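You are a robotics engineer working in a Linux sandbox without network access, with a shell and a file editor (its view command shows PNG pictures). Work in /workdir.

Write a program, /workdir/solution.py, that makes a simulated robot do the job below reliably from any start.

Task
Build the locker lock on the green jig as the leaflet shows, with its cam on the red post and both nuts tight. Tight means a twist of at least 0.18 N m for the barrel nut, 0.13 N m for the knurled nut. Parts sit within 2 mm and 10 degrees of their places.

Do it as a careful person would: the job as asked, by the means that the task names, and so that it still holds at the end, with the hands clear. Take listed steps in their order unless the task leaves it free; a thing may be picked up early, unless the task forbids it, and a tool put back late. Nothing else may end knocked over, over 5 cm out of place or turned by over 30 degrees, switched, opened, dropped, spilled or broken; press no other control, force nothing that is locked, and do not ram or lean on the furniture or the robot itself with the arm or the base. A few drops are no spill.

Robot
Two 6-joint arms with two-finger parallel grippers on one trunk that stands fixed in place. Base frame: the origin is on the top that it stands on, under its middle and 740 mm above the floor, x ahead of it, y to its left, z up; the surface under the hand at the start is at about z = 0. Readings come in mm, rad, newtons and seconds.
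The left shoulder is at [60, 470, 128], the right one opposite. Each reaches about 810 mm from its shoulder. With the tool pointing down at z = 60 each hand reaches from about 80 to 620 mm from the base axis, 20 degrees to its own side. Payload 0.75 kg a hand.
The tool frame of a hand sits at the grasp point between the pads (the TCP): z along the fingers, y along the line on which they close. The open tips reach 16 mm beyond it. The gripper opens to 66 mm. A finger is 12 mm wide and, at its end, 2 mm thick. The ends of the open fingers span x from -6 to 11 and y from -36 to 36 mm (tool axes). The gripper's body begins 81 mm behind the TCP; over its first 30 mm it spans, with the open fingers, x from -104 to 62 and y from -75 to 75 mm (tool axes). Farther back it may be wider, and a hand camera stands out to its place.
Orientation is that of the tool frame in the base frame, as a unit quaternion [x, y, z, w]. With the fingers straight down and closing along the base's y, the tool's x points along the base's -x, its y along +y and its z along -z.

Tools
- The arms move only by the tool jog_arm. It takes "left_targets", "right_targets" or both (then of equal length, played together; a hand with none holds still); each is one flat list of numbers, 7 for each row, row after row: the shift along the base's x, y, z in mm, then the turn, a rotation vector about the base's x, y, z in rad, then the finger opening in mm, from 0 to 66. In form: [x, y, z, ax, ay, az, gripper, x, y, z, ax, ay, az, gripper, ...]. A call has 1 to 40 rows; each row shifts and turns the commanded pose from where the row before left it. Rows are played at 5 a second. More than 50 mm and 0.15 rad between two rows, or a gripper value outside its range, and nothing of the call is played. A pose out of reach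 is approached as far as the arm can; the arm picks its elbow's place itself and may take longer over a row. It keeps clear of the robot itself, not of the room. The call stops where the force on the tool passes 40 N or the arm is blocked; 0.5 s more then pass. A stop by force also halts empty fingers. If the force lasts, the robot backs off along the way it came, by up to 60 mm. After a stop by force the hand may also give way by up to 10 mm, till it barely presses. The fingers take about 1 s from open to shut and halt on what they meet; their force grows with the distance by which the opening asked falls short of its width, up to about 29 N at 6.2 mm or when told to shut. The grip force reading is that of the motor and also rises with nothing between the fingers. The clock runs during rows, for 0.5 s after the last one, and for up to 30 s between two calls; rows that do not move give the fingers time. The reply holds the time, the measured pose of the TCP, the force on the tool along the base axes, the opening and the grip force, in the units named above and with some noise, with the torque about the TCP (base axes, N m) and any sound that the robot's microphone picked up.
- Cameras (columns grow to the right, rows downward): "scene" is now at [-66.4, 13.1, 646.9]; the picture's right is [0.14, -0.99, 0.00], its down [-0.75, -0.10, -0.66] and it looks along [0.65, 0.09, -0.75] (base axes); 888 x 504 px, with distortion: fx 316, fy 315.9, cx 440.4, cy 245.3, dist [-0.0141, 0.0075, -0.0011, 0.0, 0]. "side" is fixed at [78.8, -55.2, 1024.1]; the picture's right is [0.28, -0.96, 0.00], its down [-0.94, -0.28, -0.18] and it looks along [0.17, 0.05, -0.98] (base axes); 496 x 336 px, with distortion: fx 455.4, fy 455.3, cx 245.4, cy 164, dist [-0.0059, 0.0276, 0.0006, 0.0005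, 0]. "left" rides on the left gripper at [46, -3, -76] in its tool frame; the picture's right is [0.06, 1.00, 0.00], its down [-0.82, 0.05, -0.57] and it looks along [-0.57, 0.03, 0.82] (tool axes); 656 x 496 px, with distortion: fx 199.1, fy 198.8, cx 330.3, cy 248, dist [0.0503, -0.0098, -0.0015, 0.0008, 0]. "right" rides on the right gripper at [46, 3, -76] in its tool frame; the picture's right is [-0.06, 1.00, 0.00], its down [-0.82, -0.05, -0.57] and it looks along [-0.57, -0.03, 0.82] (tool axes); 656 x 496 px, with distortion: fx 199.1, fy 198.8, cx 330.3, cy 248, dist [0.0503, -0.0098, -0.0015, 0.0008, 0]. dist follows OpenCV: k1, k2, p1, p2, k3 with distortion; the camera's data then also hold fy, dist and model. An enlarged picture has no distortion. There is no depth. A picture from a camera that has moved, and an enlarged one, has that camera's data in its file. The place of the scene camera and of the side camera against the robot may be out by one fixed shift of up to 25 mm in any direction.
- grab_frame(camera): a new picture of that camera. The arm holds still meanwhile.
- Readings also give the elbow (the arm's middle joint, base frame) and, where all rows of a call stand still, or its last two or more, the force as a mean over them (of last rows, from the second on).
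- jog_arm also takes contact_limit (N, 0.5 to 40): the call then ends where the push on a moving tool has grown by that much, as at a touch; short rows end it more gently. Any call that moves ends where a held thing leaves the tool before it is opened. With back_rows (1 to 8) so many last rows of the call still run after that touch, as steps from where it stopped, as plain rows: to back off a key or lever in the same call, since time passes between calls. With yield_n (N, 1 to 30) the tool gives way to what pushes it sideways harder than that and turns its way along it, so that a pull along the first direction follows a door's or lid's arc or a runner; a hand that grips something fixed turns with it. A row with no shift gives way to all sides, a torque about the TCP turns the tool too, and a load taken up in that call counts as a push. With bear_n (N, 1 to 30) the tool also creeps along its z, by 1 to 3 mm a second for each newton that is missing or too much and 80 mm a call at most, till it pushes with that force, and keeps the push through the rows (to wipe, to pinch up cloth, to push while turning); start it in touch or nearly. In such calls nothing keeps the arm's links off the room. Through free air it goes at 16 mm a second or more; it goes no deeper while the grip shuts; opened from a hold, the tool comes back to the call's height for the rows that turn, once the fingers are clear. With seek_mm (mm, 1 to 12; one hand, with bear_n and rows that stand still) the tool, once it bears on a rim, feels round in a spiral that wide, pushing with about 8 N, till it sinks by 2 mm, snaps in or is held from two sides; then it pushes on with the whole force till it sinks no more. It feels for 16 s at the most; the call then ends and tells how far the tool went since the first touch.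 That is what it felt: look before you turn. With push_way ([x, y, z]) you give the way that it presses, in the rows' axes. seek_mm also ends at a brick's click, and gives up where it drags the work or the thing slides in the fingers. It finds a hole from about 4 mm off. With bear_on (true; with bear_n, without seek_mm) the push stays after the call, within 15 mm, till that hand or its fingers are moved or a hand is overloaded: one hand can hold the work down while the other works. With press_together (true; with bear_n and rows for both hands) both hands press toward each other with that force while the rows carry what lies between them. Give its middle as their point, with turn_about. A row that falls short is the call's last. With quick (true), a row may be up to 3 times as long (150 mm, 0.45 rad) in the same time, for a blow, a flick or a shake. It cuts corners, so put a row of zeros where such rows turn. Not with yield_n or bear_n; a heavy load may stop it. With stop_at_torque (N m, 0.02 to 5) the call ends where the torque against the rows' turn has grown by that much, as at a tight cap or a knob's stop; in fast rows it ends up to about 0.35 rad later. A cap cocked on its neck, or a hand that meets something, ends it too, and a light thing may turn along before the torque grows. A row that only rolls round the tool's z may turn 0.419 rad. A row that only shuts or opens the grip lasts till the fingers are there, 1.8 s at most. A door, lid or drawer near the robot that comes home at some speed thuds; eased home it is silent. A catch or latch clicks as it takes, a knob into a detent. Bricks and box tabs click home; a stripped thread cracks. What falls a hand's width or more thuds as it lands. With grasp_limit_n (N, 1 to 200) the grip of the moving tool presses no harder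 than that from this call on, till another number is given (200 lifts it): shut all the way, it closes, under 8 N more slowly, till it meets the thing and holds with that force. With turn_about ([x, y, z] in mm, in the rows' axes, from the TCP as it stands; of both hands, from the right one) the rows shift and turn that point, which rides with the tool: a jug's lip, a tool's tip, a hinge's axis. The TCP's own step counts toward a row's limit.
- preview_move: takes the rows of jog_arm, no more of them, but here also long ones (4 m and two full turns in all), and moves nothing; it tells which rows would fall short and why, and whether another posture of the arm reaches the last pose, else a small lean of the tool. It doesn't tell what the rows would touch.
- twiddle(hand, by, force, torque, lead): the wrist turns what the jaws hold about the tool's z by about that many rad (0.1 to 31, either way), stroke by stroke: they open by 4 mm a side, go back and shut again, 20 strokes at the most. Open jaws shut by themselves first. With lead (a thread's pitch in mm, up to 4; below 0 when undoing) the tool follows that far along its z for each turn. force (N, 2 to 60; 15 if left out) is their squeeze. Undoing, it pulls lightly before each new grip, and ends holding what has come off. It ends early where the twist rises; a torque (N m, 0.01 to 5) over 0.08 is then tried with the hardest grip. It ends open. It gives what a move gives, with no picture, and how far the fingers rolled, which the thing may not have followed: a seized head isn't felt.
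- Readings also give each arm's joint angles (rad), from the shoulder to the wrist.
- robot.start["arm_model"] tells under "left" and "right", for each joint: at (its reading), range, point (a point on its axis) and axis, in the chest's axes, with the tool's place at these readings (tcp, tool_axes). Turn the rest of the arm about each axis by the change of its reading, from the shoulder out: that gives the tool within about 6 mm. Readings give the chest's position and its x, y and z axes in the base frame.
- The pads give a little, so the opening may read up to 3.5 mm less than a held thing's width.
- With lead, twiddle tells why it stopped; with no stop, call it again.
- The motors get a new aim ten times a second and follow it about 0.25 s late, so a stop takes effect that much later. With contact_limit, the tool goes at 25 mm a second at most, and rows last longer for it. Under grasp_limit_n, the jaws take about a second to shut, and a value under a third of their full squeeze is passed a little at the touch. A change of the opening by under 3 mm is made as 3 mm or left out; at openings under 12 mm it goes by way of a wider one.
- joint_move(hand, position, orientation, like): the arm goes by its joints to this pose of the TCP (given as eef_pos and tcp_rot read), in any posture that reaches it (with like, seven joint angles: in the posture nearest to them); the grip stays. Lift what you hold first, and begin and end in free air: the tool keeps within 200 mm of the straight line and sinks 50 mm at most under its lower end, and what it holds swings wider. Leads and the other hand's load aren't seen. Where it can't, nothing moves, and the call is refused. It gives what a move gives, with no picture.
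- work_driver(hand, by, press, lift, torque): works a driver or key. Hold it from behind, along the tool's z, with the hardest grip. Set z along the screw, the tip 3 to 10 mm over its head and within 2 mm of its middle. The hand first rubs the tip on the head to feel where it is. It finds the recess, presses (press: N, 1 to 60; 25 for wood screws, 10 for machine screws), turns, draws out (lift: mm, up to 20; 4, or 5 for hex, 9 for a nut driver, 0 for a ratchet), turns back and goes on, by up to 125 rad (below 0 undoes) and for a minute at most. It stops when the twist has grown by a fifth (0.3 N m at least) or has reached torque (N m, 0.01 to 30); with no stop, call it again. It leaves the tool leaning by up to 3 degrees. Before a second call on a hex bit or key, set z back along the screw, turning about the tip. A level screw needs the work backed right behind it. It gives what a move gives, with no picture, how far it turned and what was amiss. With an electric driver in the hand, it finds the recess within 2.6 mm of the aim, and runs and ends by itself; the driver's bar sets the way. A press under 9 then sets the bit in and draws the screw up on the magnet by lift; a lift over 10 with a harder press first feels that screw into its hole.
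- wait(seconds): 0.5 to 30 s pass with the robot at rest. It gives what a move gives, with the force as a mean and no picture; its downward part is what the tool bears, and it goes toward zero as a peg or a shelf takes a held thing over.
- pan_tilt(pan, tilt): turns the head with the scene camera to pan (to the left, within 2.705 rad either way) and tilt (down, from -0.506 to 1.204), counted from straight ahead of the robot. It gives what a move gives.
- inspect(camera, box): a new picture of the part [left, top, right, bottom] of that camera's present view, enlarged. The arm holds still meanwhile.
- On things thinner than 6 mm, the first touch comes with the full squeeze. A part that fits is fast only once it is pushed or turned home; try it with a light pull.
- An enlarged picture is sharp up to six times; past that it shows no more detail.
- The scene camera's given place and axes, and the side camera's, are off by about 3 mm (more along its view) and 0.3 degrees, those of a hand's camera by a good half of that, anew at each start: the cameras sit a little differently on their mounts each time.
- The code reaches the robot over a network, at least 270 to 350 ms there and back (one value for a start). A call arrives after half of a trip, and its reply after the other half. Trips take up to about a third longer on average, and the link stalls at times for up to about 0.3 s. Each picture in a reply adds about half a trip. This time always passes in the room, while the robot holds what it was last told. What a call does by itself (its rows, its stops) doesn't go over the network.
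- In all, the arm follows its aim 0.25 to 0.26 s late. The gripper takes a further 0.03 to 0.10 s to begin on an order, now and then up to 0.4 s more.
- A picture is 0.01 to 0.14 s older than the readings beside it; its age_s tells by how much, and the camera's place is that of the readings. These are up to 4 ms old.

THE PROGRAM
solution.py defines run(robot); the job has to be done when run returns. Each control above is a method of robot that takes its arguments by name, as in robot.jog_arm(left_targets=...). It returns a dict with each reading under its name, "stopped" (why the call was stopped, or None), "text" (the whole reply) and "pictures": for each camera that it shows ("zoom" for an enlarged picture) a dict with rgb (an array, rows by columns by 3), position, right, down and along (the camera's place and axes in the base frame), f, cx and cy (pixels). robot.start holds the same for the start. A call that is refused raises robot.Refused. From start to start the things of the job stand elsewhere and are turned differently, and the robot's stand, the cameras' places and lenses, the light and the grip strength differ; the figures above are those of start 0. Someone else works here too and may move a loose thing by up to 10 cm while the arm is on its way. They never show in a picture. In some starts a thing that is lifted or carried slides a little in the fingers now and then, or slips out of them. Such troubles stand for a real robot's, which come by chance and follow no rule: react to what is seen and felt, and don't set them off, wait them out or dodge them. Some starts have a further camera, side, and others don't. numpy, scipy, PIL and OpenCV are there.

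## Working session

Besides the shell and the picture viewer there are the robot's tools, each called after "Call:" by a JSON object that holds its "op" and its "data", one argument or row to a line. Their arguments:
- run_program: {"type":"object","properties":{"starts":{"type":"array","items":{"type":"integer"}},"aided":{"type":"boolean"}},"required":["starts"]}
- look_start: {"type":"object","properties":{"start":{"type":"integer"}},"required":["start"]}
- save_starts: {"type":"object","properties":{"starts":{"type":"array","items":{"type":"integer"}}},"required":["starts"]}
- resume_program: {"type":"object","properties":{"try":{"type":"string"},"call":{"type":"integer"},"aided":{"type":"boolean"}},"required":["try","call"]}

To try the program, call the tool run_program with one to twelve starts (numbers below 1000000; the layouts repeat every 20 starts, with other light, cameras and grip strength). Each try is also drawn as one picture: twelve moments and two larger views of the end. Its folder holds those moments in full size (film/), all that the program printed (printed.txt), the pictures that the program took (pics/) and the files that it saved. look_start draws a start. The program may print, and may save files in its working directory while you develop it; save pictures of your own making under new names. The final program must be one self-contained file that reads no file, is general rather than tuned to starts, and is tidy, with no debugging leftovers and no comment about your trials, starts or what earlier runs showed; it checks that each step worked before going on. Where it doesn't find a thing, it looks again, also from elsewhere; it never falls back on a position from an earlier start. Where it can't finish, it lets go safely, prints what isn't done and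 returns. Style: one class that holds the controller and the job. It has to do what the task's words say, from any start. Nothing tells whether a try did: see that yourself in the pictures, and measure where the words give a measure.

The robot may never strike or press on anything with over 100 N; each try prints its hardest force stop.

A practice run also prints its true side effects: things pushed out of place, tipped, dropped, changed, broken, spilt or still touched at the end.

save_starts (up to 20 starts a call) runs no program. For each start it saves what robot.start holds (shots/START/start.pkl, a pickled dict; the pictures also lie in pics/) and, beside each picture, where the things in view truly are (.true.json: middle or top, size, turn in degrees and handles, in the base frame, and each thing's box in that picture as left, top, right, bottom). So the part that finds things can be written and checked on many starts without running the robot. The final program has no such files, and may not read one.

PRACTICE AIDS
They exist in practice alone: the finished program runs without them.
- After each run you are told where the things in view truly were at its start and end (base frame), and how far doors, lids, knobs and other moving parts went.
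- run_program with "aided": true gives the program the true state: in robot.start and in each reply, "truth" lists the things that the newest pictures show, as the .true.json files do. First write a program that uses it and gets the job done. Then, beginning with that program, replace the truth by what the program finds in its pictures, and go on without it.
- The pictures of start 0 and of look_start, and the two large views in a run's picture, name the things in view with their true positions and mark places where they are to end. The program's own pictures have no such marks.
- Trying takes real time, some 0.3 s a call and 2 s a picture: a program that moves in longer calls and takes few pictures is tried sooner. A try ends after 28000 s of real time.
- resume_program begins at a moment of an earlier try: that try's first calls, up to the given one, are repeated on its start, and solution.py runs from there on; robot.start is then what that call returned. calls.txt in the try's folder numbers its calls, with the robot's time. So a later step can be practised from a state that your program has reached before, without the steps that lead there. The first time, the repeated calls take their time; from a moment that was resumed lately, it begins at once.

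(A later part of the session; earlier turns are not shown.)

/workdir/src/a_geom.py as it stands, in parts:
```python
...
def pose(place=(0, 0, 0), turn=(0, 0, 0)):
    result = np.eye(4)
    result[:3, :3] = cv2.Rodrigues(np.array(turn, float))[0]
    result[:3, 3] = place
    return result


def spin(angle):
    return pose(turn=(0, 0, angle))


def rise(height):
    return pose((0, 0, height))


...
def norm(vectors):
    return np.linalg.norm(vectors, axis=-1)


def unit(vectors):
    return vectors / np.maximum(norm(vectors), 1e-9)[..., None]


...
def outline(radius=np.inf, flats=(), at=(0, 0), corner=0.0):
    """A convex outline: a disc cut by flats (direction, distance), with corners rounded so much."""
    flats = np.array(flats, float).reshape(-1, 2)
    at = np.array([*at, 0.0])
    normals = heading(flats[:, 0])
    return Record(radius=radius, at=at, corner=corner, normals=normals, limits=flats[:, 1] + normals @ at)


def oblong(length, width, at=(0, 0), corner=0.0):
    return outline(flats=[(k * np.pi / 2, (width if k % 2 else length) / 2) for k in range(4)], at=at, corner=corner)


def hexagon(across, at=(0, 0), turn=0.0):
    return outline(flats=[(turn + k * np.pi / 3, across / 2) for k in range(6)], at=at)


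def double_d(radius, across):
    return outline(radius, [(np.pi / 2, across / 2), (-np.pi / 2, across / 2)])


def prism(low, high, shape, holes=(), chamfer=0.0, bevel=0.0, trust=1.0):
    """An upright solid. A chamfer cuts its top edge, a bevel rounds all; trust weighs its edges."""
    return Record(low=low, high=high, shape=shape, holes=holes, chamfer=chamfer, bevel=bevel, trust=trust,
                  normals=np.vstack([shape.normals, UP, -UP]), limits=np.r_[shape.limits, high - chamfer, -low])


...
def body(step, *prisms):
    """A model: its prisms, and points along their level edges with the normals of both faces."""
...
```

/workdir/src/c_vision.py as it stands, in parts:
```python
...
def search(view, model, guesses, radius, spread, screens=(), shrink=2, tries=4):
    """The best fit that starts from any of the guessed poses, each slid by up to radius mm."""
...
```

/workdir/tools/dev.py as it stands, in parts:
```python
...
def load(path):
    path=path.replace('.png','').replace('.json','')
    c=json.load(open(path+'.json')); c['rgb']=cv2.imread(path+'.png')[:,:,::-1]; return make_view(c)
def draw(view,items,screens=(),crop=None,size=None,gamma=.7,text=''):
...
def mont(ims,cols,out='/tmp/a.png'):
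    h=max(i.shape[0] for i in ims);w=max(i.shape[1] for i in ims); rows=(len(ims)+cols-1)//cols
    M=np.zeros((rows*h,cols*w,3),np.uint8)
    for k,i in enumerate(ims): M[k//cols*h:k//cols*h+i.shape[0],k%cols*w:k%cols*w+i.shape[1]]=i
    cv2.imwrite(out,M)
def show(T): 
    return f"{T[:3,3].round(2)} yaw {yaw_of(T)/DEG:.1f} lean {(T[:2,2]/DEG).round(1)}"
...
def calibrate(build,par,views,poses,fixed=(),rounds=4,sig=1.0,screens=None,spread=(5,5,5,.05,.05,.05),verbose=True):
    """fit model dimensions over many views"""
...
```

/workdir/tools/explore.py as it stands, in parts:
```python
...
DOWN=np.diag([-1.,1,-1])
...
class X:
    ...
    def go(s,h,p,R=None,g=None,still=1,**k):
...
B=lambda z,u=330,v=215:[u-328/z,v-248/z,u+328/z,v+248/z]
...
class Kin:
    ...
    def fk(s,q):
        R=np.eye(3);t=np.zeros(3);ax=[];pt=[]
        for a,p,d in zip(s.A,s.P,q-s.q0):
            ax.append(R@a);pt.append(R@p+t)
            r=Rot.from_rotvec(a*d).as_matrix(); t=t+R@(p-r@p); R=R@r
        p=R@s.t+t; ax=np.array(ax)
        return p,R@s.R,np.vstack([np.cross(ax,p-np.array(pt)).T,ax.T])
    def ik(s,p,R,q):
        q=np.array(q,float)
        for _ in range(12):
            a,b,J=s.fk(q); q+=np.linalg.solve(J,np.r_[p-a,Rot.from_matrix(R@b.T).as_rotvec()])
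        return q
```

```bash
cd /workdir
cat > solution.py <<'E'
import sys; sys.path.insert(0,'/workdir/tools')
from explore import *
def run(robot):
    x=X(robot); h='right'; k=Kin(robot.start,h)
    x.cmd[h]=(x.cmd[h][0],DOWN)
    x.go('left',[280,260,200],DOWN)
    x.go(h,[318,-15,100],DOWN)
    def meas():
        q=np.array(x.last[h+'_joint angles'])[k.i]; p,R=x.pose(h); a,b,J=k.fk(q)
        W=np.r_[[1/.1]*3,[1/.0008]*3]; e=np.r_[p-a,Rot.from_matrix(R@b.T).as_rotvec()]
        return q+np.linalg.lstsq(np.vstack([J*W[:,None],np.eye(6)/.0007]),np.r_[e*W,np.zeros(6)],rcond=None)[0]
    def play(qs):
        rows=[]
        for q in qs:
            p,R,_=k.fk(q); rows+=[*map(float,p-x.cmd[h][0]),*map(float,Rot.from_matrix(R@x.cmd[h][1].T).as_rotvec()),66]; x.cmd[h]=(p,R)
        x.last=robot.jog_arm(right_targets=rows); return meas()
    q0=k.ik(*x.cmd[h],meas()); rng=np.random.default_rng(0); J=k.fk(q0)[2]; print(J.round(2))
    a=np.array([8,-30,20,20,-30,20])/1000
    pats={'P1':[.5,1,1,0],'P2':[.5,1,1,.66,.33,0],'P3':[1,-.8,.6,-.4,.2,0],'P4':[(-1)**i*(1-i/12) for i in range(13)],'P5':[1,0],'P6':[1,2,2,1,0],'P7':[1,1,-.8,-.8,.6,.6,-.45,-.45,.3,.3,-.15,-.15,0]}
    out={}
    for n,pat in pats.items():
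        E=[];t=time.time()
        for i in range(16):
            q=q0+rng.uniform(-.005,.005,6); E.append(play([q+a*c for c in pat])-q)
        E=np.array(E); out[n]=E
        print(n,(E.mean(0)*1000).round(1),(E.std(0)*1000).round(1),(E@J[:3].T).std(0).round(2),round((time.time()-t)/16,2),((play([q])-q-E[-1])*1000).round(1))
    bias=out['P7'].mean(0); D=[]; m=meas()
    for i in range(120):
        A=rng.uniform(0,1.1,6)*np.abs(a)*np.where(rng.normal(size=6)*.006+q0+bias-m>0,1,-1); c=m-bias
        m2=play([c+A,c]); D.append((A,m2-m,m)); m=m2
    pickle.dump((out,D),open('log.pkl','wb'))
E
```

```text
(no output)
```

Call:
{"op": "run_program", "data": {
  "starts": [0],
  "aided": true
}}

```text
start 0: the program ran to its end; ended at 417 s after 241 calls; force stops 0; side effects: none; picture: runs/006_start0/film.png
truly, at the start (base frame, mm): locker plug middle [173.0, 222.0, 17.0], turned -6.0 degrees; threaded barrel middle [219.0, 237.0, 9.0], turned 173.0 degrees; door plate middle [337.0, 238.0, 21.0], turned -112.0 degrees; large washer middle [277.0, -140.0, 20.0], turned -80.0 degrees; drive washer middle [287.0, -194.0, 20.0], turned -80.0 degrees; locking cam middle [315.0, -245.0, 21.0], turned -80.0 degrees; barrel nut middle [420.0, -125.0, 4.0], turned -144.0 degrees; knurled nut middle [421.0, -323.0, 5.0], turned -96.0 degrees; washer board middle [312.0, -190.0, 10.0], turned -80.0 degrees; leaflet middle [594.0, -98.0, 133.0], turned -82.0 degrees; locker parts board middle [363.0, 228.0, 10.0], turned -112.0 degrees
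truly, at the end (base frame, mm): locker plug middle [173.0, 222.0, 17.0], turned -6.0 degrees; threaded barrel middle [219.0, 237.0, 9.0], turned 173.0 degrees; door plate middle [337.0, 238.0, 21.0], turned -112.0 degrees; large washer middle [277.0, -140.0, 20.0], turned -80.0 degrees; drive washer middle [287.0, -194.0, 20.0], turned -80.0 degrees; locking cam middle [315.0, -245.0, 21.0], turned -80.0 degrees; barrel nut middle [420.0, -125.0, 4.0], turned -144.0 degrees; knurled nut middle [421.0, -323.0, 5.0], turned -96.0 degrees; locker parts board middle [363.0, 228.0, 10.0], turned -112.0 degrees; leaflet middle [594.0, -98.0, 133.0], turned -82.0 degrees; washer board middle [312.0, -190.0, 10.0], turned -80.0 degrees; sealed carton middle [670.0, 424.0, 98.0], turned -99.0 degrees
left [280. 260. 200.] [-1.1  0.1  0.2] [ 0.2  0.3 -0.1] [9.8, -9.6, 4.4] None 1.1
right [318. -15. 100.] [-1.6 -4.8  2.7] [-0.3  0.2  0. ] [-8.9, -17.5, -1.5] None 1.0
[[-4.5490e+02 -1.3870e+01 -1.1606e+02 -1.7252e+02 -9.8560e+01 -5.0000e-02]
 [ 2.5800e+02 -2.4440e+01 -2.0455e+02  9.7880e+01 -1.7369e+02 -6.0000e-02]
 [ 0.0000e+00 -5.2297e+02 -2.9782e+02  3.0000e-02  6.0000e-02  0.0000e+00]
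 [ 0.0000e+00 -8.7000e-01 -8.7000e-01  4.9000e-01 -8.7000e-01 -0.0000e+00]
 [ 0.0000e+00  4.9000e-01  4.9000e-01  8.6000e-01  4.9000e-01 -0.0000e+00]
 [ 1.0000e+00  0.0000e+00  0.0000e+00 -1.2000e-01  0.0000e+00 -1.0000e+00]]
P1 [ 4.5 -7.4 15.7  2.4 -1.9  5.7] [1.2 3.3 3.7 1.8 3.7 2.3] [0.44 0.54 2.56] 0.91 [-0.4  0.2 -0.3 -0.1 -0.2 -0.2]
P2 [ 5.2 -7.1 17.1  2.4 -3.6  5.3] [1.2 2.9 3.8 1.3 2.8 2. ] [0.69 0.61 2.16] 1.13 [-0.8  0.1 -0.6 -1.3  0.4 -0.8]
P3 [ 2.1 -3.4 13.   0.1  0.4  1.6] [0.7 2.5 5.1 1.8 3.1 2.4] [0.59 0.66 1.56] 1.1 [-0.6 -0.2  0.5  1.2 -1.   0.5]
P4 [ 1.  -1.3 12.4  0.2  3.  -0.2] [1.  2.3 2.8 1.2 3.1 1.3] [0.51 0.51 1.53] 1.86 [-0.2  0.1 -0.1  0.7  0.2 -0.1]
P5 [ 3.8 -3.4 19.3  3.1 -3.3  3.2] [1.2 2.9 3.7 2.  3.  2.3] [0.56 0.7  1.57] 0.65 [-0.6  0.  -0.6 -2.2  3.6 -2.1]
P6 [  6.  -20.2  24.8   2.3  -6.    4.9] [1.5 3.  6.2 2.5 3.9 2.8] [0.61 0.64 0.55] 1.14 [-0.3  1.5 -2.1 -1.1  3.2 -0.1]
P7 [ 2.1  2.8 10.5  0.5  6.6 -0.1] [1.3 3.7 3.5 2.  2.6 2.5] [0.67 0.54 2.12] 1.52 [0. 0. 0. 0. 0. 0.]
```

```bash
cd /workdir; cat >> tools/dev.py <<'E'
def plot(series,title='',size=(420,320)):
    W,H=size; im=np.full((H,W,3),255,np.uint8); X=np.concatenate([s[0] for s in series]);Y=np.concatenate([s[1] for s in series])
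    x0,x1,y0,y1=X.min(),X.max()+1e-9,Y.min(),Y.max()+1e-9; f=lambda x,y:(int(30+(x-x0)/(x1-x0)*(W-40)),int(H-20-(y-y0)/(y1-y0)*(H-40)))
    def ticks(a,b):
        s=10**np.floor(np.log10((b-a)/3)); s*=[k for k in (1,2,5,10) if (b-a)/s/k<9][0]; return np.arange(np.ceil(a/s)*s,b,s)
    for t in ticks(x0,x1): cv2.line(im,f(t,y0),f(t,y1),(220,220,220)); cv2.putText(im,f'{t:g}',(f(t,y0)[0]-8,H-5),0,.35,(0,0,0))
    for t in ticks(y0,y1): cv2.line(im,f(x0,t),f(x1,t),(220,220,220)); cv2.putText(im,f'{t:.3g}',(0,f(x0,t)[1]),0,.35,(0,0,0))
    for s,c in zip(series,[(200,0,0),(0,0,220),(0,150,0),(200,0,200),(0,150,200),(0,0,0)]*3):
        for x,y in zip(*s): cv2.circle(im,f(x,y),2,c,-1)
    cv2.putText(im,title,(40,12),0,.45,(0,0,0)); return im
E
cd tools; python3 - <<'E'
from dev import *
out,D=pickle.load(open('../runs/006_start0/log.pkl','rb')); A,d,m=map(np.array,zip(*D))
mont([plot([(A[:,j]*1e3,d[:,j]*1e3)],f'joint {j}') for j in range(6)],3)
E
```

```text
(no output)
```

View /tmp/a.png

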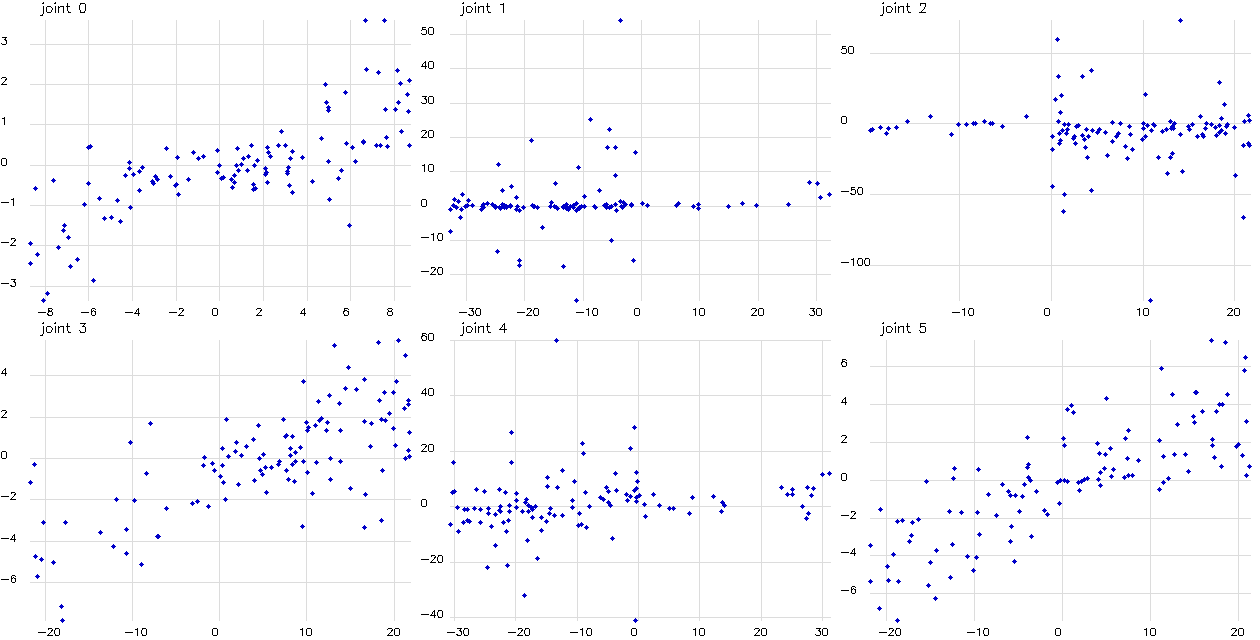

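```bash
cd /workdir/tools; python3 - <<'E'
from dev import *
from explore import Kin
st=pickle.load(open('../shots/0/start.pkl','rb')); k=Kin(st,'right')
L=pickle.load(open('../runs/005_start0/log.pkl','rb'))[1:]
QC,Q,QT,PM,PT=pickle.load(open('/tmp/hyst.pkl','rb'))
F=np.array([l[4]['right_force']+l[4]['right_wrist_torque'] for l in L[::2]])
J=k.fk(Q[0])[2]; r=unit(np.array([258,455,0.])); t=np.cross(UP,r); B=np.array([r,t,UP])
G=np.hstack([F[:,:3]@B.T,F[:,3:]@B.T]); E=(QC-Q)*1000
X=np.hstack([E,np.ones((len(E),1))]); C=np.linalg.lstsq(X,G,rcond=None)[0]; np.set_printoptions(precision=3); print(C.T,(G-X@C).std(0),G.std(0))
np.set_printoptions(precision=1)
for j in (0,1,2,3,4):
    s=slice(3+16*j,20+16*j); print(j,'\n',E[s].T[[0,3] if j in(0,3) else [1,2,4]],'\n',(G[s]*[1,1,1,100,100,100]).T[[1,3,5] if j in(0,3) else [0,2,4]])
out,D=pickle.load(open('../runs/006_start0/log.pkl','rb')); A,d,m=map(np.array,zip(*D))
print((np.hstack([A[:12],d[:12]])*1000)); print(m[::12]*1000)
E
```

```text
[[ 0.306 -0.538  1.351  0.12   1.002 -0.107 15.843]
 [-0.168  0.006  0.023  0.05   0.013 -0.011  0.094]
 [ 0.135  0.091  0.468  0.046  0.203 -0.019  5.215]
 [ 0.006  0.001 -0.001 -0.019 -0.001 -0.003 -0.032]
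 [ 0.005 -0.002  0.013 -0.002 -0.019  0.009  0.112]
 [ 0.005  0.    -0.     0.004 -0.001  0.003 -0.   ]] [7.883 0.495 2.321 0.062 0.296 0.023] [10.416  0.596  2.801  0.071  0.323  0.027]
0 
 [[ 1.5  2.1  2.6  1.8  2.8 -0.3 -3.3 -3.9 -2.3 -1.9 -2.2 -3.2 -1.6  1.6  5.   2.9  1.9]
 [-1.5 -1.2 -1.  -1.  -1.2 -1.2 -1.1 -0.8 -2.4 -2.4  2.8  0.9 -0.6 -0.8 -0.8 -0.6 -0.1]] 
 [[ -0.9  -0.7  -0.2  -1.1  -0.9   0.1   0.5   0.8   0.2   0.2   0.2   0.8   0.9   0.4  -0.4  -1.2  -1.4]
 [  4.6   6.1   2.    7.9   3.6   5.4   3.5   5.2  -9.7 -10.5   9.  -11.2 -10.4  -6.   -9.3   9.9  10.3]
 [  1.    1.    4.   -3.   -1.   -4.   -3.   -1.   -1.   -5.    1.   -4.    6.    7.    6.    0.    3. ]]
1 
 [[  6.2  10.   13.6  16.4  10.8   6.7   2.7  -1.4  -6.  -10.4 -13.4 -16.4 -20.  -15.3 -11.8  -7.5  -2.9]
 [-11.7 -12.1 -11.8  -9.4  -9.  -13.5 -13.7 -12.   -8.9  -5.2  -5.9  -6.6  -5.8  -6.2  -6.3  -6.5 -10.8]
 [ -0.3  -1.4  -1.5  -0.5  -6.   -0.1  -0.1  -1.9  -4.9  -8.8  -4.2  -4.1  -6.5  -5.3  -3.7  -3.7   0.3]] 
 [[  9.2 -13.4 -11.    0.4 -20.8   0.8  -5.2   2.8 -13.  -12.5  16.3  -4.6  12.6  14.4   4.2   5.9  13.2]
 [  4.9  -2.   -0.4   4.9  -2.7   1.9  -1.4   1.8  -4.3  -4.7   2.8  -3.9   0.3   1.1  -1.3  -0.2   2.5]
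 [ 42.6 -36.4 -15.6  38.8 -35.   22.6 -40.2  38.5 -41.  -43.9  38.2 -36.8  18.2  38.  -16.3  -8.5  41.8]]
2 
 [[ -2.9  -3.   -3.   -2.9  -3.   -2.8  -2.8  -2.9  -3.   -2.8  -2.9  -2.9  -1.9  -3.1  -3.4  -2.5  -1.9]
 [-10.8  -4.1  -0.   -6.4  -7.3 -11.6 -10.5  -9.4  -9.2 -12.8  -6.9  -9.8  -7.6  -2.5  -1.1  -7.7  -9.8]
 [  0.3  -8.4  -8.5  -2.7  -2.6  -2.5  -3.5  -5.1  -5.6  -5.4  -9.5  -9.3 -10.2  -5.3  -4.1  -3.5  -2.9]] 
 [[ 13.2 -14.7   0.7  13.3  12.7 -10.8 -14.5 -13.8 -14.1  -4.5  -4.7 -13.4  -2.7   9.5   1.5  12.2  11.7]
 [  2.5  -4.2   0.1   3.1   3.7  -3.2  -3.5  -5.   -4.8  -1.4  -1.5  -3.5  -0.8   3.6  -0.3   2.2   2.6]
 [ 41.8 -38.2  -7.2  43.6  28.2 -30.5 -43.  -41.3 -43.9   3.9   0.5 -17.6  36.8  41.2 -37.2  24.7  15.6]]
3 
 [[-0.5 -0.6 -0.8 -0.6 -0.6 -0.6 -0.3 -0.9 -0.9 -0.3 -0.5 -0.9 -0.8 -0.7 -0.4 -0.7 -0.6]
 [ 0.4 -1.1  4.7  3.1  2.  -3.4 -2.5 -0.8 -6.7 -5.2 -3.2 -2.3 -1.4  3.8  1.4  1.   6.9]] 
 [[  0.6  -0.6  -0.2   0.8   0.5  -0.3  -0.7  -0.2  -0.6   0.4  -0.6   0.   -0.3  -0.1   0.6   0.6  -0.1]
 [  7.2  -7.1  -6.6 -10.9  -9.5   9.2   9.5  14.5   9.8   9.6  12.2   8.9  10.1 -11.   -9.3 -10.4 -10.1]
 [  0.    4.    3.    2.    4.   -2.   -1.    2.   -2.   -2.   -2.   -2.    0.    0.   -3.    1.    1. ]]
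4 
 [[ -1.7  -1.3  -1.1  -1.9  -1.6  -1.4  -0.5  -0.3  -1.3  -1.3  -1.2  -1.1  -1.   -1.1  -1.5  -1.4  -1.1]
 [ -9.5 -14.4 -16.6 -15.2 -11.  -10.3 -12.9 -12.8  -5.8  -5.7  -9.3  -9.5  -8.2  -9.6 -10.4 -15.1 -15.9]
 [ -3.8  -0.1   5.8   1.4  -2.3  -8.5   0.2  -5.7 -10.1 -15.1  -3.5  -9.1 -11.4  -2.8   1.    6.    3. ]] 
 [[  1.1   1.4  12.8  -7.7 -15.4  -1.7  12.   -9.1  -2.7  -6.    8.5  -6.1  -3.6  12.7  -0.7  12.8  -8.2]
 [ -0.8  -1.1   2.1  -4.1  -4.4   0.6   3.4  -2.5  -0.2   0.5   2.6  -1.5  -0.2   3.4  -0.9   1.8  -3.7]
 [-12.6 -35.6   0.2 -37.1 -38.7  32.7  35.7  -6.9  29.4  29.5  42.1   9.8  40.4  45.6 -43.6   7.5 -39.8]]
[[ -8.4   1.    1.5  -0.6 -22.    4.8  -2.2   0.3  -0.8  -0.6  -5.6   1.4]
 [  1.3  -2.9  16.2  18.9 -29.4  11.2   0.2   0.2   5.3   3.2  -8.9   5.9]
 [  6.7 -14.4  21.6   9.4  27.6  -0.3   3.6  -0.6   2.1  -3.3   7.1  -0. ]
 [ -4.9  19.7  18.9 -10.3  27.4 -11.5  -1.3   0.1  13.4   0.8  -4.3  -1.7]
 [  5.4   8.9  -8.5   3.8  25.2 -18.8  -0.3  -0.    0.5   0.9   4.3  -2.2]
 [  5.   32.3  -9.2 -21.7  13.7  -4.    1.4   3.3  -0.3  -1.1   1.5   0.7]
 [ -8.7 -27.   -2.7  18.7  -8.5  -5.4  -1.9  -0.5   5.   -0.6  -7.6  -0.8]
 [ -2.9 -24.2 -18.6  -7.1   5.1 -21.8  -0.3  -0.4  -2.3  -3.8  -0.8  -5.4]
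 [  1.7   9.8 -13.1   7.8  24.3  13.    0.1  -0.6   5.   -1.    4.4   3. ]
 [ -0.1  30.7  -5.3   6.  -12.4  20.7  -0.2   2.4  -2.   -0.5  -3.2   6.5]
 [  5.8 -23.6  -8.2   4.7  13.5  -9.7   0.5   0.    0.   -0.6  -1.7  -1.7]
 [  0.7 -12.5  -7.2  12.5 -21.6  -4.   -0.3  -1.    1.7   3.   -8.9   2.3]]
[[1054.7  633.3 1058.5   -1.3 1468.6 1050.6]
 [1054.   636.5 1085.9   -4.8 1444.9 1058.5]
 [1055.7  635.3 1059.     1.9 1457.7 1050.9]
 [1059.1  640.7 1017.1   -1.6 1470.  1049.6]
 [1055.7  640.8  977.9   -6.5 1469.  1051.7]
 [1058.7  641.4  949.4   -7.1 1455.8 1061.6]
 [1050.6  642.5  843.    -2.3 1495.7 1057.9]
 [1048.9  648.   746.9    8.8 1496.  1064.8]
 [1051.4  773.4  243.3   -8.4 1702.1 1050.5]
 [1052.9  787.5  225.3   -5.  1703.1 1052.2]]
```

```bash
cd /workdir; cat > solution.py <<'E'
import sys; sys.path.insert(0,'/workdir/tools')
from explore import *
np.set_printoptions(suppress=True,linewidth=250,precision=1)
def run(robot):
    x=X(robot); h='right'; k=Kin(robot.start,h)
    x.cmd[h]=(x.cmd[h][0],DOWN)
    x.go('left',[280,260,200],DOWN)
    x.go(h,[220,-60,100],DOWN)
    r=np.array([160,410,0.]);r/=np.linalg.norm(r);B=np.array([r,np.cross([0,0,1],r),[0,0,1]])
    def series(name,f,n):
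        P=[];t=time.time();c=x.last['clock']
        for i in range(n):
            x.last=f(i); P.append(np.r_[B@(x.pose(h)[0]-x.cmd[h][0]),(B@x.last[h+'_force'])[[0,2]]])
        print(name,round((time.time()-t)/n,2),round((x.last['clock']-c)/n,2)); 
        for row in np.array(P).T: print('  ',' '.join(f'{a:.1f}' for a in row))
    J=lambda rows,**kw: robot.jog_arm(right_targets=[float(a) for r in rows for a in (list(r)+[0]*6)[:6]+[40]],**kw)
    series('zero',lambda i:J([[0]]),14)
    series('tiny',lambda i:J([[0.01]]),14)
    series('0.3',lambda i:J([[0,0,.3*(-1)**i]]),14)
    series('wait',lambda i:robot.wait(seconds=.5),8)
    series('updown',lambda i:J([[0,0,5*(-1)**i]]*4),14)
    series('down1',lambda i:J([[0,0,-1.5]]),20)
    series('bear',lambda i:J([[0]],bear_n=2),6); print(x.last['text'][600:])
E
```

```text
(no output)
```

Call:
{"op": "run_program", "data": {
  "starts": [0],
  "aided": true
}}

```text
start 0: the program ran to its end; ended at 109 s after 92 calls; force stops 0; side effects: none; picture: runs/007_start0/film.png
truly, at the start (base frame, mm): locker plug middle [173.0, 222.0, 17.0], turned -6.0 degrees; threaded barrel middle [219.0, 237.0, 9.0], turned 173.0 degrees; door plate middle [337.0, 238.0, 21.0], turned -112.0 degrees; large washer middle [277.0, -140.0, 20.0], turned -80.0 degrees; drive washer middle [287.0, -194.0, 20.0], turned -80.0 degrees; locking cam middle [315.0, -245.0, 21.0], turned -80.0 degrees; barrel nut middle [420.0, -125.0, 4.0], turned -144.0 degrees; knurled nut middle [421.0, -323.0, 5.0], turned -96.0 degrees; washer board middle [312.0, -190.0, 10.0], turned -80.0 degrees; leaflet middle [594.0, -98.0, 133.0], turned -82.0 degrees; locker parts board middle [363.0, 228.0, 10.0], turned -112.0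 degrees
truly, at the end (base frame, mm): locker plug middle [173.0, 222.0, 17.0], turned -6.0 degrees; threaded barrel middle [219.0, 237.0, 9.0], turned 173.0 degrees; door plate middle [337.0, 238.0, 21.0], turned -112.0 degrees; large washer middle [277.0, -140.0, 20.0], turned -80.0 degrees; drive washer middle [287.0, -194.0, 20.0], turned -80.0 degrees; locking cam middle [315.0, -245.0, 21.0], turned -80.0 degrees; barrel nut middle [420.0, -125.0, 4.0], turned -144.0 degrees; knurled nut middle [421.0, -323.0, 5.0], turned -96.0 degrees; washer board middle [312.0, -190.0, 10.0], turned -80.0 degrees; locker parts board middle [363.0, 228.0, 10.0], turned -112.0 degrees; leaflet middle [594.0, -98.0, 133.0], turned -82.0 degrees; sealed carton middle [670.0, 424.0, 98.0], turned -99.0 degrees
0.3 -0.1] [9.8, -9.6, 4.4] None 1.3
right [220. -60. 100.] [-0.1 -0.7  8.2] [ 0.3 -0.1 -0.1] [1.4, 1.0, 5.6] None 1.4
zero 0.75 1.06
   -0.3 -0.5 -0.6 -0.7 -0.9 -0.9 -1.0 -1.1 -1.2 -1.1 -1.1 -1.1 -1.2 -1.2
   -0.2 -0.2 -0.1 0.2 0.3 0.4 0.1 0.2 0.3 0.3 0.4 0.4 0.5 0.6
   7.6 7.3 7.1 6.8 6.6 6.4 6.2 6.0 5.8 5.5 5.4 5.2 5.1 5.0
   0.9 0.5 0.2 0.3 -1.0 -1.1 -1.8 -2.2 -1.9 -2.1 -2.8 -1.9 -1.6 -1.8
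   4.8 4.1 4.3 4.4 4.2 3.2 3.0 3.0 2.9 3.4 2.3 1.7 2.4 1.8
tiny 0.62 1.04
   -1.2 -1.2 -1.2 -1.2 -1.2 -1.3 -1.3 -1.3 -1.3 -1.3 -1.3 -1.1 -1.2 -1.2
   0.6 0.7 0.7 0.7 0.7 0.7 0.7 0.7 0.7 0.7 0.7 0.7 0.8 0.8
   4.9 4.8 4.7 4.6 4.5 4.5 4.4 4.3 4.2 4.1 4.0 3.9 3.8 3.7
   -2.1 -2.1 -1.6 -2.1 -1.6 -2.1 -1.9 -2.0 -2.0 -3.2 -1.8 -1.2 -2.9 -2.3
   2.4 2.4 2.2 1.8 1.2 2.3 2.0 0.5 2.0 1.4 1.4 1.2 1.5 1.2
0.3 0.6 1.05
   -1.3 -1.3 -1.4 -1.5 -1.5 -1.6 -1.7 -1.8 -1.9 -2.0 -2.0 -2.1 -2.1 -2.1
   0.8 0.8 0.6 0.6 0.6 0.5 0.4 0.7 0.7 0.6 0.6 0.6 0.6 0.6
   3.7 3.5 3.0 2.9 2.8 2.7 2.6 2.5 2.4 2.3 2.2 2.1 2.0 2.0
   2.5 4.2 3.3 1.8 0.1 3.8 3.0 2.3 3.0 2.3 1.5 2.5 1.5 0.9
   1.0 3.4 2.7 1.0 0.8 2.9 2.0 2.9 2.6 2.0 1.3 1.4 1.0 0.9
wait 0.63 1.33
   -2.4 -2.4 -2.5 -2.5 -2.5 -2.5 -2.5 -2.5
   0.4 0.4 0.4 0.4 0.4 0.4 0.4 0.4
   2.0 1.9 1.8 1.8 1.7 1.7 1.6 1.6
   1.4 0.9 0.1 0.5 1.1 0.7 -0.7 1.1
   0.8 1.3 0.8 1.2 1.3 0.8 1.2 0.3
updown 1.03 1.65
   -3.7 -1.8 -3.7 -1.4 -3.2 -1.6 -3.2 -2.0 -3.0 -1.3 -4.0 -1.7 -3.8 -1.8
   0.3 0.4 0.4 0.2 0.2 0.2 -0.1 0.3 -0.1 0.3 -0.0 0.2 0.2 0.2
   11.8 4.1 11.9 4.6 12.5 5.0 12.4 3.7 13.3 5.3 12.0 4.8 12.7 4.0
   -4.2 5.9 -4.6 5.2 -5.6 5.7 -6.7 6.1 -5.9 4.4 -5.1 4.1 -4.6 5.6
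   -6.6 3.9 -6.6 4.4 -6.6 3.9 -6.4 4.0 -5.7 4.6 -6.9 6.3 -6.6 4.4
down1 0.54 1.05
   -2.2 -1.9 -2.3 -2.1 -2.0 -2.3 -1.9 -2.0 -1.6 -1.9 -2.6 -2.5 -2.3 -1.8 -1.7 -1.3 -1.4 -1.1 -2.0 -1.7
   0.3 0.2 0.5 0.5 0.5 0.4 0.3 0.1 0.2 0.3 0.2 0.1 -0.1 0.3 0.1 0.1 0.2 0.1 0.2 0.2
   3.0 1.9 1.2 0.9 -0.7 -1.3 -1.8 -3.6 -5.5 -6.8 -9.2 -9.6 -10.8 -12.6 -14.1 -15.3 -16.3 -18.3 -20.0 -21.2
   4.8 4.6 4.9 2.1 3.2 2.4 1.8 1.8 2.4 1.3 2.4 1.5 1.5 1.6 1.6 0.7 2.1 2.5 2.3 2.1
   5.1 4.9 5.4 4.6 6.3 5.9 6.2 6.6 5.9 5.5 5.9 5.9 5.5 6.2 5.7 6.4 6.7 5.5 5.8 5.3
bear 0.56 1.05
   -1.4 -1.5 -1.7 -1.4 -1.7 -1.7
   0.4 0.4 0.1 0.1 0.1 0.1
   -22.6 -23.0 -23.5 -24.9 -25.2 -26.6
   3.0 1.3 1.8 1.7 1.3 1.9
   5.4 5.7 5.4 6.2 4.7 5.8
ight joints allow a turn about the tool's z of: [1.745, -4.189]
chest position: [0.0, 0.1, 128.1]
chest axes: [[1.0, 0.0, 0.0], [0.0, 1.0, 0.0], [0.0, 0.0, 1.0]]
head pan, tilt: [0.14, 0.852]
```

```bash
cd /workdir
cd tools; cat > cal_parts.py <<'E'
from dev import *
import inspect
def washer(R=16.,r=11.5,h=2.): return body(.7,prism(0,h,outline(R),[outline(r)]))
def drive(R=10.5,s=8.8,h=2.): return body(.6,prism(0,h,outline(R),[oblong(s,s)]))
def cam(R=10.5,s=8.8,h=3.,L=56.,w=18.): return body(.8,prism(0,h,outline(R),[oblong(s,s)]),prism(0,h,oblong(L-5,w,((L+5)/2,0),4)))
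def nut(a=27.,r=11.,h=7.): return body(.7,prism(0,h,hexagon(a),[outline(r)]))
def knurl(R=10.9,r=3.,h=9.): return body(.6,prism(0,h,outline(R),[outline(r)]))
def plate(w=44.,l=110.,h=2.5,r=11.5,a=20.,py=47.,pr=3.6): return body(1.2,prism(0,h,oblong(w,l,corner=5),[double_d(r,a),outline(pr,at=(0,py)),outline(pr,at=(0,-py))]))
def plug(R=10.5,h1=3.,r=8.,h2=20.5,c=.9,s=8.,h3=25.,sr=3.,h=35.,sc=1.): return body(.5,prism(0,h1,outline(R)),prism(h1,h2,outline(r),chamfer=c),prism(h2,h3,oblong(s,s)),prism(h3,h,outline(sr),chamfer=sc))
def barrel(R=14.5,h1=2.5,r=11.,a=19.8,h2=16.,rt=9.9,ri=8.4,h=17.): return body(.6,prism(0,h1,outline(R),[outline(ri)]),prism(h1,h2,double_d(r,a),[outline(ri)]),prism(h2,h,outline(rt),[outline(ri)]))
S=lambda n:f'../runs/002_start0/pics/{n:03d}_zoom'; H=lambda *n:[f'../runs/004_start0/pics/{k:03d}_zoom' for k in n]
jobs=[(washer,(277,-140,19),0,[S(13)]+H(3,6),('R',)),(drive,(287,-194,19),10,[S(13)]+H(8,11),('R',)),(cam,(293,-249,19),10,[S(13)]+H(13,16),('R',)),
(nut,(420,-125,0),-144,[S(14)]+H(18,21),('a',)),(knurl,(421,-323,0),0,[S(15)]+H(23,26),('R',)),(plate,(337,238,20),-22,[S(12)]+[f'../runs/003_start0/pics/{k:03d}_zoom' for k in (58,60,63)],('py',)),
(plug,(173,222,0),-6,[S(11)]+H(46,48,51,53),('R',)),(barrel,(219,237,0),83,[S(11)]+H(62,64,67,69),('R',))]
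if __name__=='__main__':
  ims=[]
  for b,p,yaw,files,fx in jobs:
    par={k:v.default for k,v in inspect.signature(b).parameters.items()}; M=b(); V=[load(f) for f in files]
    P=[search(v,M,[pose(p)@spin(yaw*DEG)@rise(z) for z in (-4,0,4)],20,(9,9,4,.04,.04,.05),shrink=2,tries=6).pose for v in V]
    print('==',b.__name__); par=calibrate(b,par,V,P,fixed=fx,rounds=8,sig=.5); M=b(**par)
    for T in P: print('   ',show(T))
    ims+=[draw(v,[(M,T)],crop=8,size=380) for v,T in list(zip(V,P))[:4 if b in(plug,barrel) else 2]]
  mont(ims,5)
E
python3 cal_parts.py
```

```text
== washer
scores [0.92 0.78 0.83]
r=11.39(0.02), h=0.02(0.06)
    [ 271.44 -140.71   35.22] yaw 0.0 lean [-0.3 -0.2]
    [ 271.48 -135.96   22.51] yaw 0.0 lean [ 1.7 -2.5]
    [ 271.64 -138.84   22.96] yaw -0.0 lean [ 1.3 -2.4]
== drive
scores [0.86 0.79 0.76]
s=8.52(0.03), h=2.14(0.08)
    [ 282.08 -195.66   31.23] yaw 10.1 lean [-0.9  0.1]
    [ 281.12 -190.11   20.46] yaw 6.5 lean [ 1.5 -2.2]
    [ 281.46 -192.21   20.67] yaw 6.5 lean [ 0.1 -3.2]
== cam
scores [0.93 0.85 0.78]
s=8.52(0.04), h=3.22(0.08), L=55.83(0.20), w=19.07(0.05)
    [ 285.41 -249.1    34.99] yaw 10.1 lean [-0.4 -0.2]
    [ 286.84 -243.7    20.19] yaw 6.8 lean [0.2 0.6]
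    [ 287.15 -245.74   20.52] yaw 6.4 lean [ 0.5 -3. ]
== nut
scores [0.88 0.89 0.84]
r=11.16(0.01), h=7.01(0.05)
    [ 411.57 -125.19   17.98] yaw -144.0 lean [-0.2 -0.1]
    [ 415.6 -121.3    2.1] yaw -146.6 lean [ 1.5 -3. ]
    [ 415.77 -123.64    2.07] yaw -146.3 lean [ 1.7 -3.2]
== knurl
scores [0.76 0.71 0.75]
r=3.10(0.02), h=8.90(0.07)
    [ 413.96 -323.43   16.1 ] yaw 0.0 lean [ 0.4 -0.8]
    [ 418.09 -319.32    0.07] yaw 0.0 lean [ 0.8 -3. ]
    [ 418.12 -320.85    0.03] yaw -0.0 lean [-0.1 -2.6]
== plate
scores [0.78 0.7  0.92 0.81]
w=45.22(0.08), l=112.46(0.10), h=0.01(0.07), r=11.45(0.03), a=20.36(0.08), pr=3.28(0.03)
    [331.27 238.89  35.85] yaw -22.0 lean [-0.7  0.6]
    [340.69 241.55  15.92] yaw -20.8 lean [-0.1 -0.1]
    [336.26 238.34  16.19] yaw -20.9 lean [ 1.6 -0.6]
    [333.28 242.66  16.28] yaw -21.0 lean [ 1.2 -0.8]
== plug
scores [0.78 0.73 0.69 0.76 0.71]
h1=2.93(0.07), r=8.00(0.01), h2=20.63(0.20), c=1.70(0.11), s=8.12(0.03), h3=25.60(0.24), sr=2.94(0.02), h=35.08(0.38), sc=0.92(0.38)
    [165.72 221.77  16.19] yaw -5.9 lean [-0.3 -0.2]
    [171.41 227.14  -5.31] yaw -5.3 lean [ 0.9 -1.4]
    [173.32 225.79  -5.48] yaw -4.7 lean [ 0.8 -1.3]
    [175.82 226.1   -5.01] yaw -5.1 lean [ 0.5 -1.1]
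    [177.4  228.3   -5.08] yaw -6.7 lean [ 0.6 -1.4]
== barrel
scores [0.71 0.69 0.68 0.75 0.64]
h1=2.70(0.05), r=10.96(0.01), a=19.61(0.04), h2=14.45(0.09), rt=9.99(0.01), ri=8.19(0.01), h=16.89(0.08)
    [213.36 237.41  14.6 ] yaw 79.2 lean [-0.6 -0.5]
    [217.72 241.11  -4.06] yaw 84.3 lean [ 1.1 -1. ]
    [219.89 239.46  -4.03] yaw 84.3 lean [ 0.9 -0.7]
    [221.85 239.99  -4.17] yaw 84.7 lean [ 0.8 -0.8]
    [223.37 241.77  -4.1 ] yaw 82.9 lean [ 0.6 -1.1]
```

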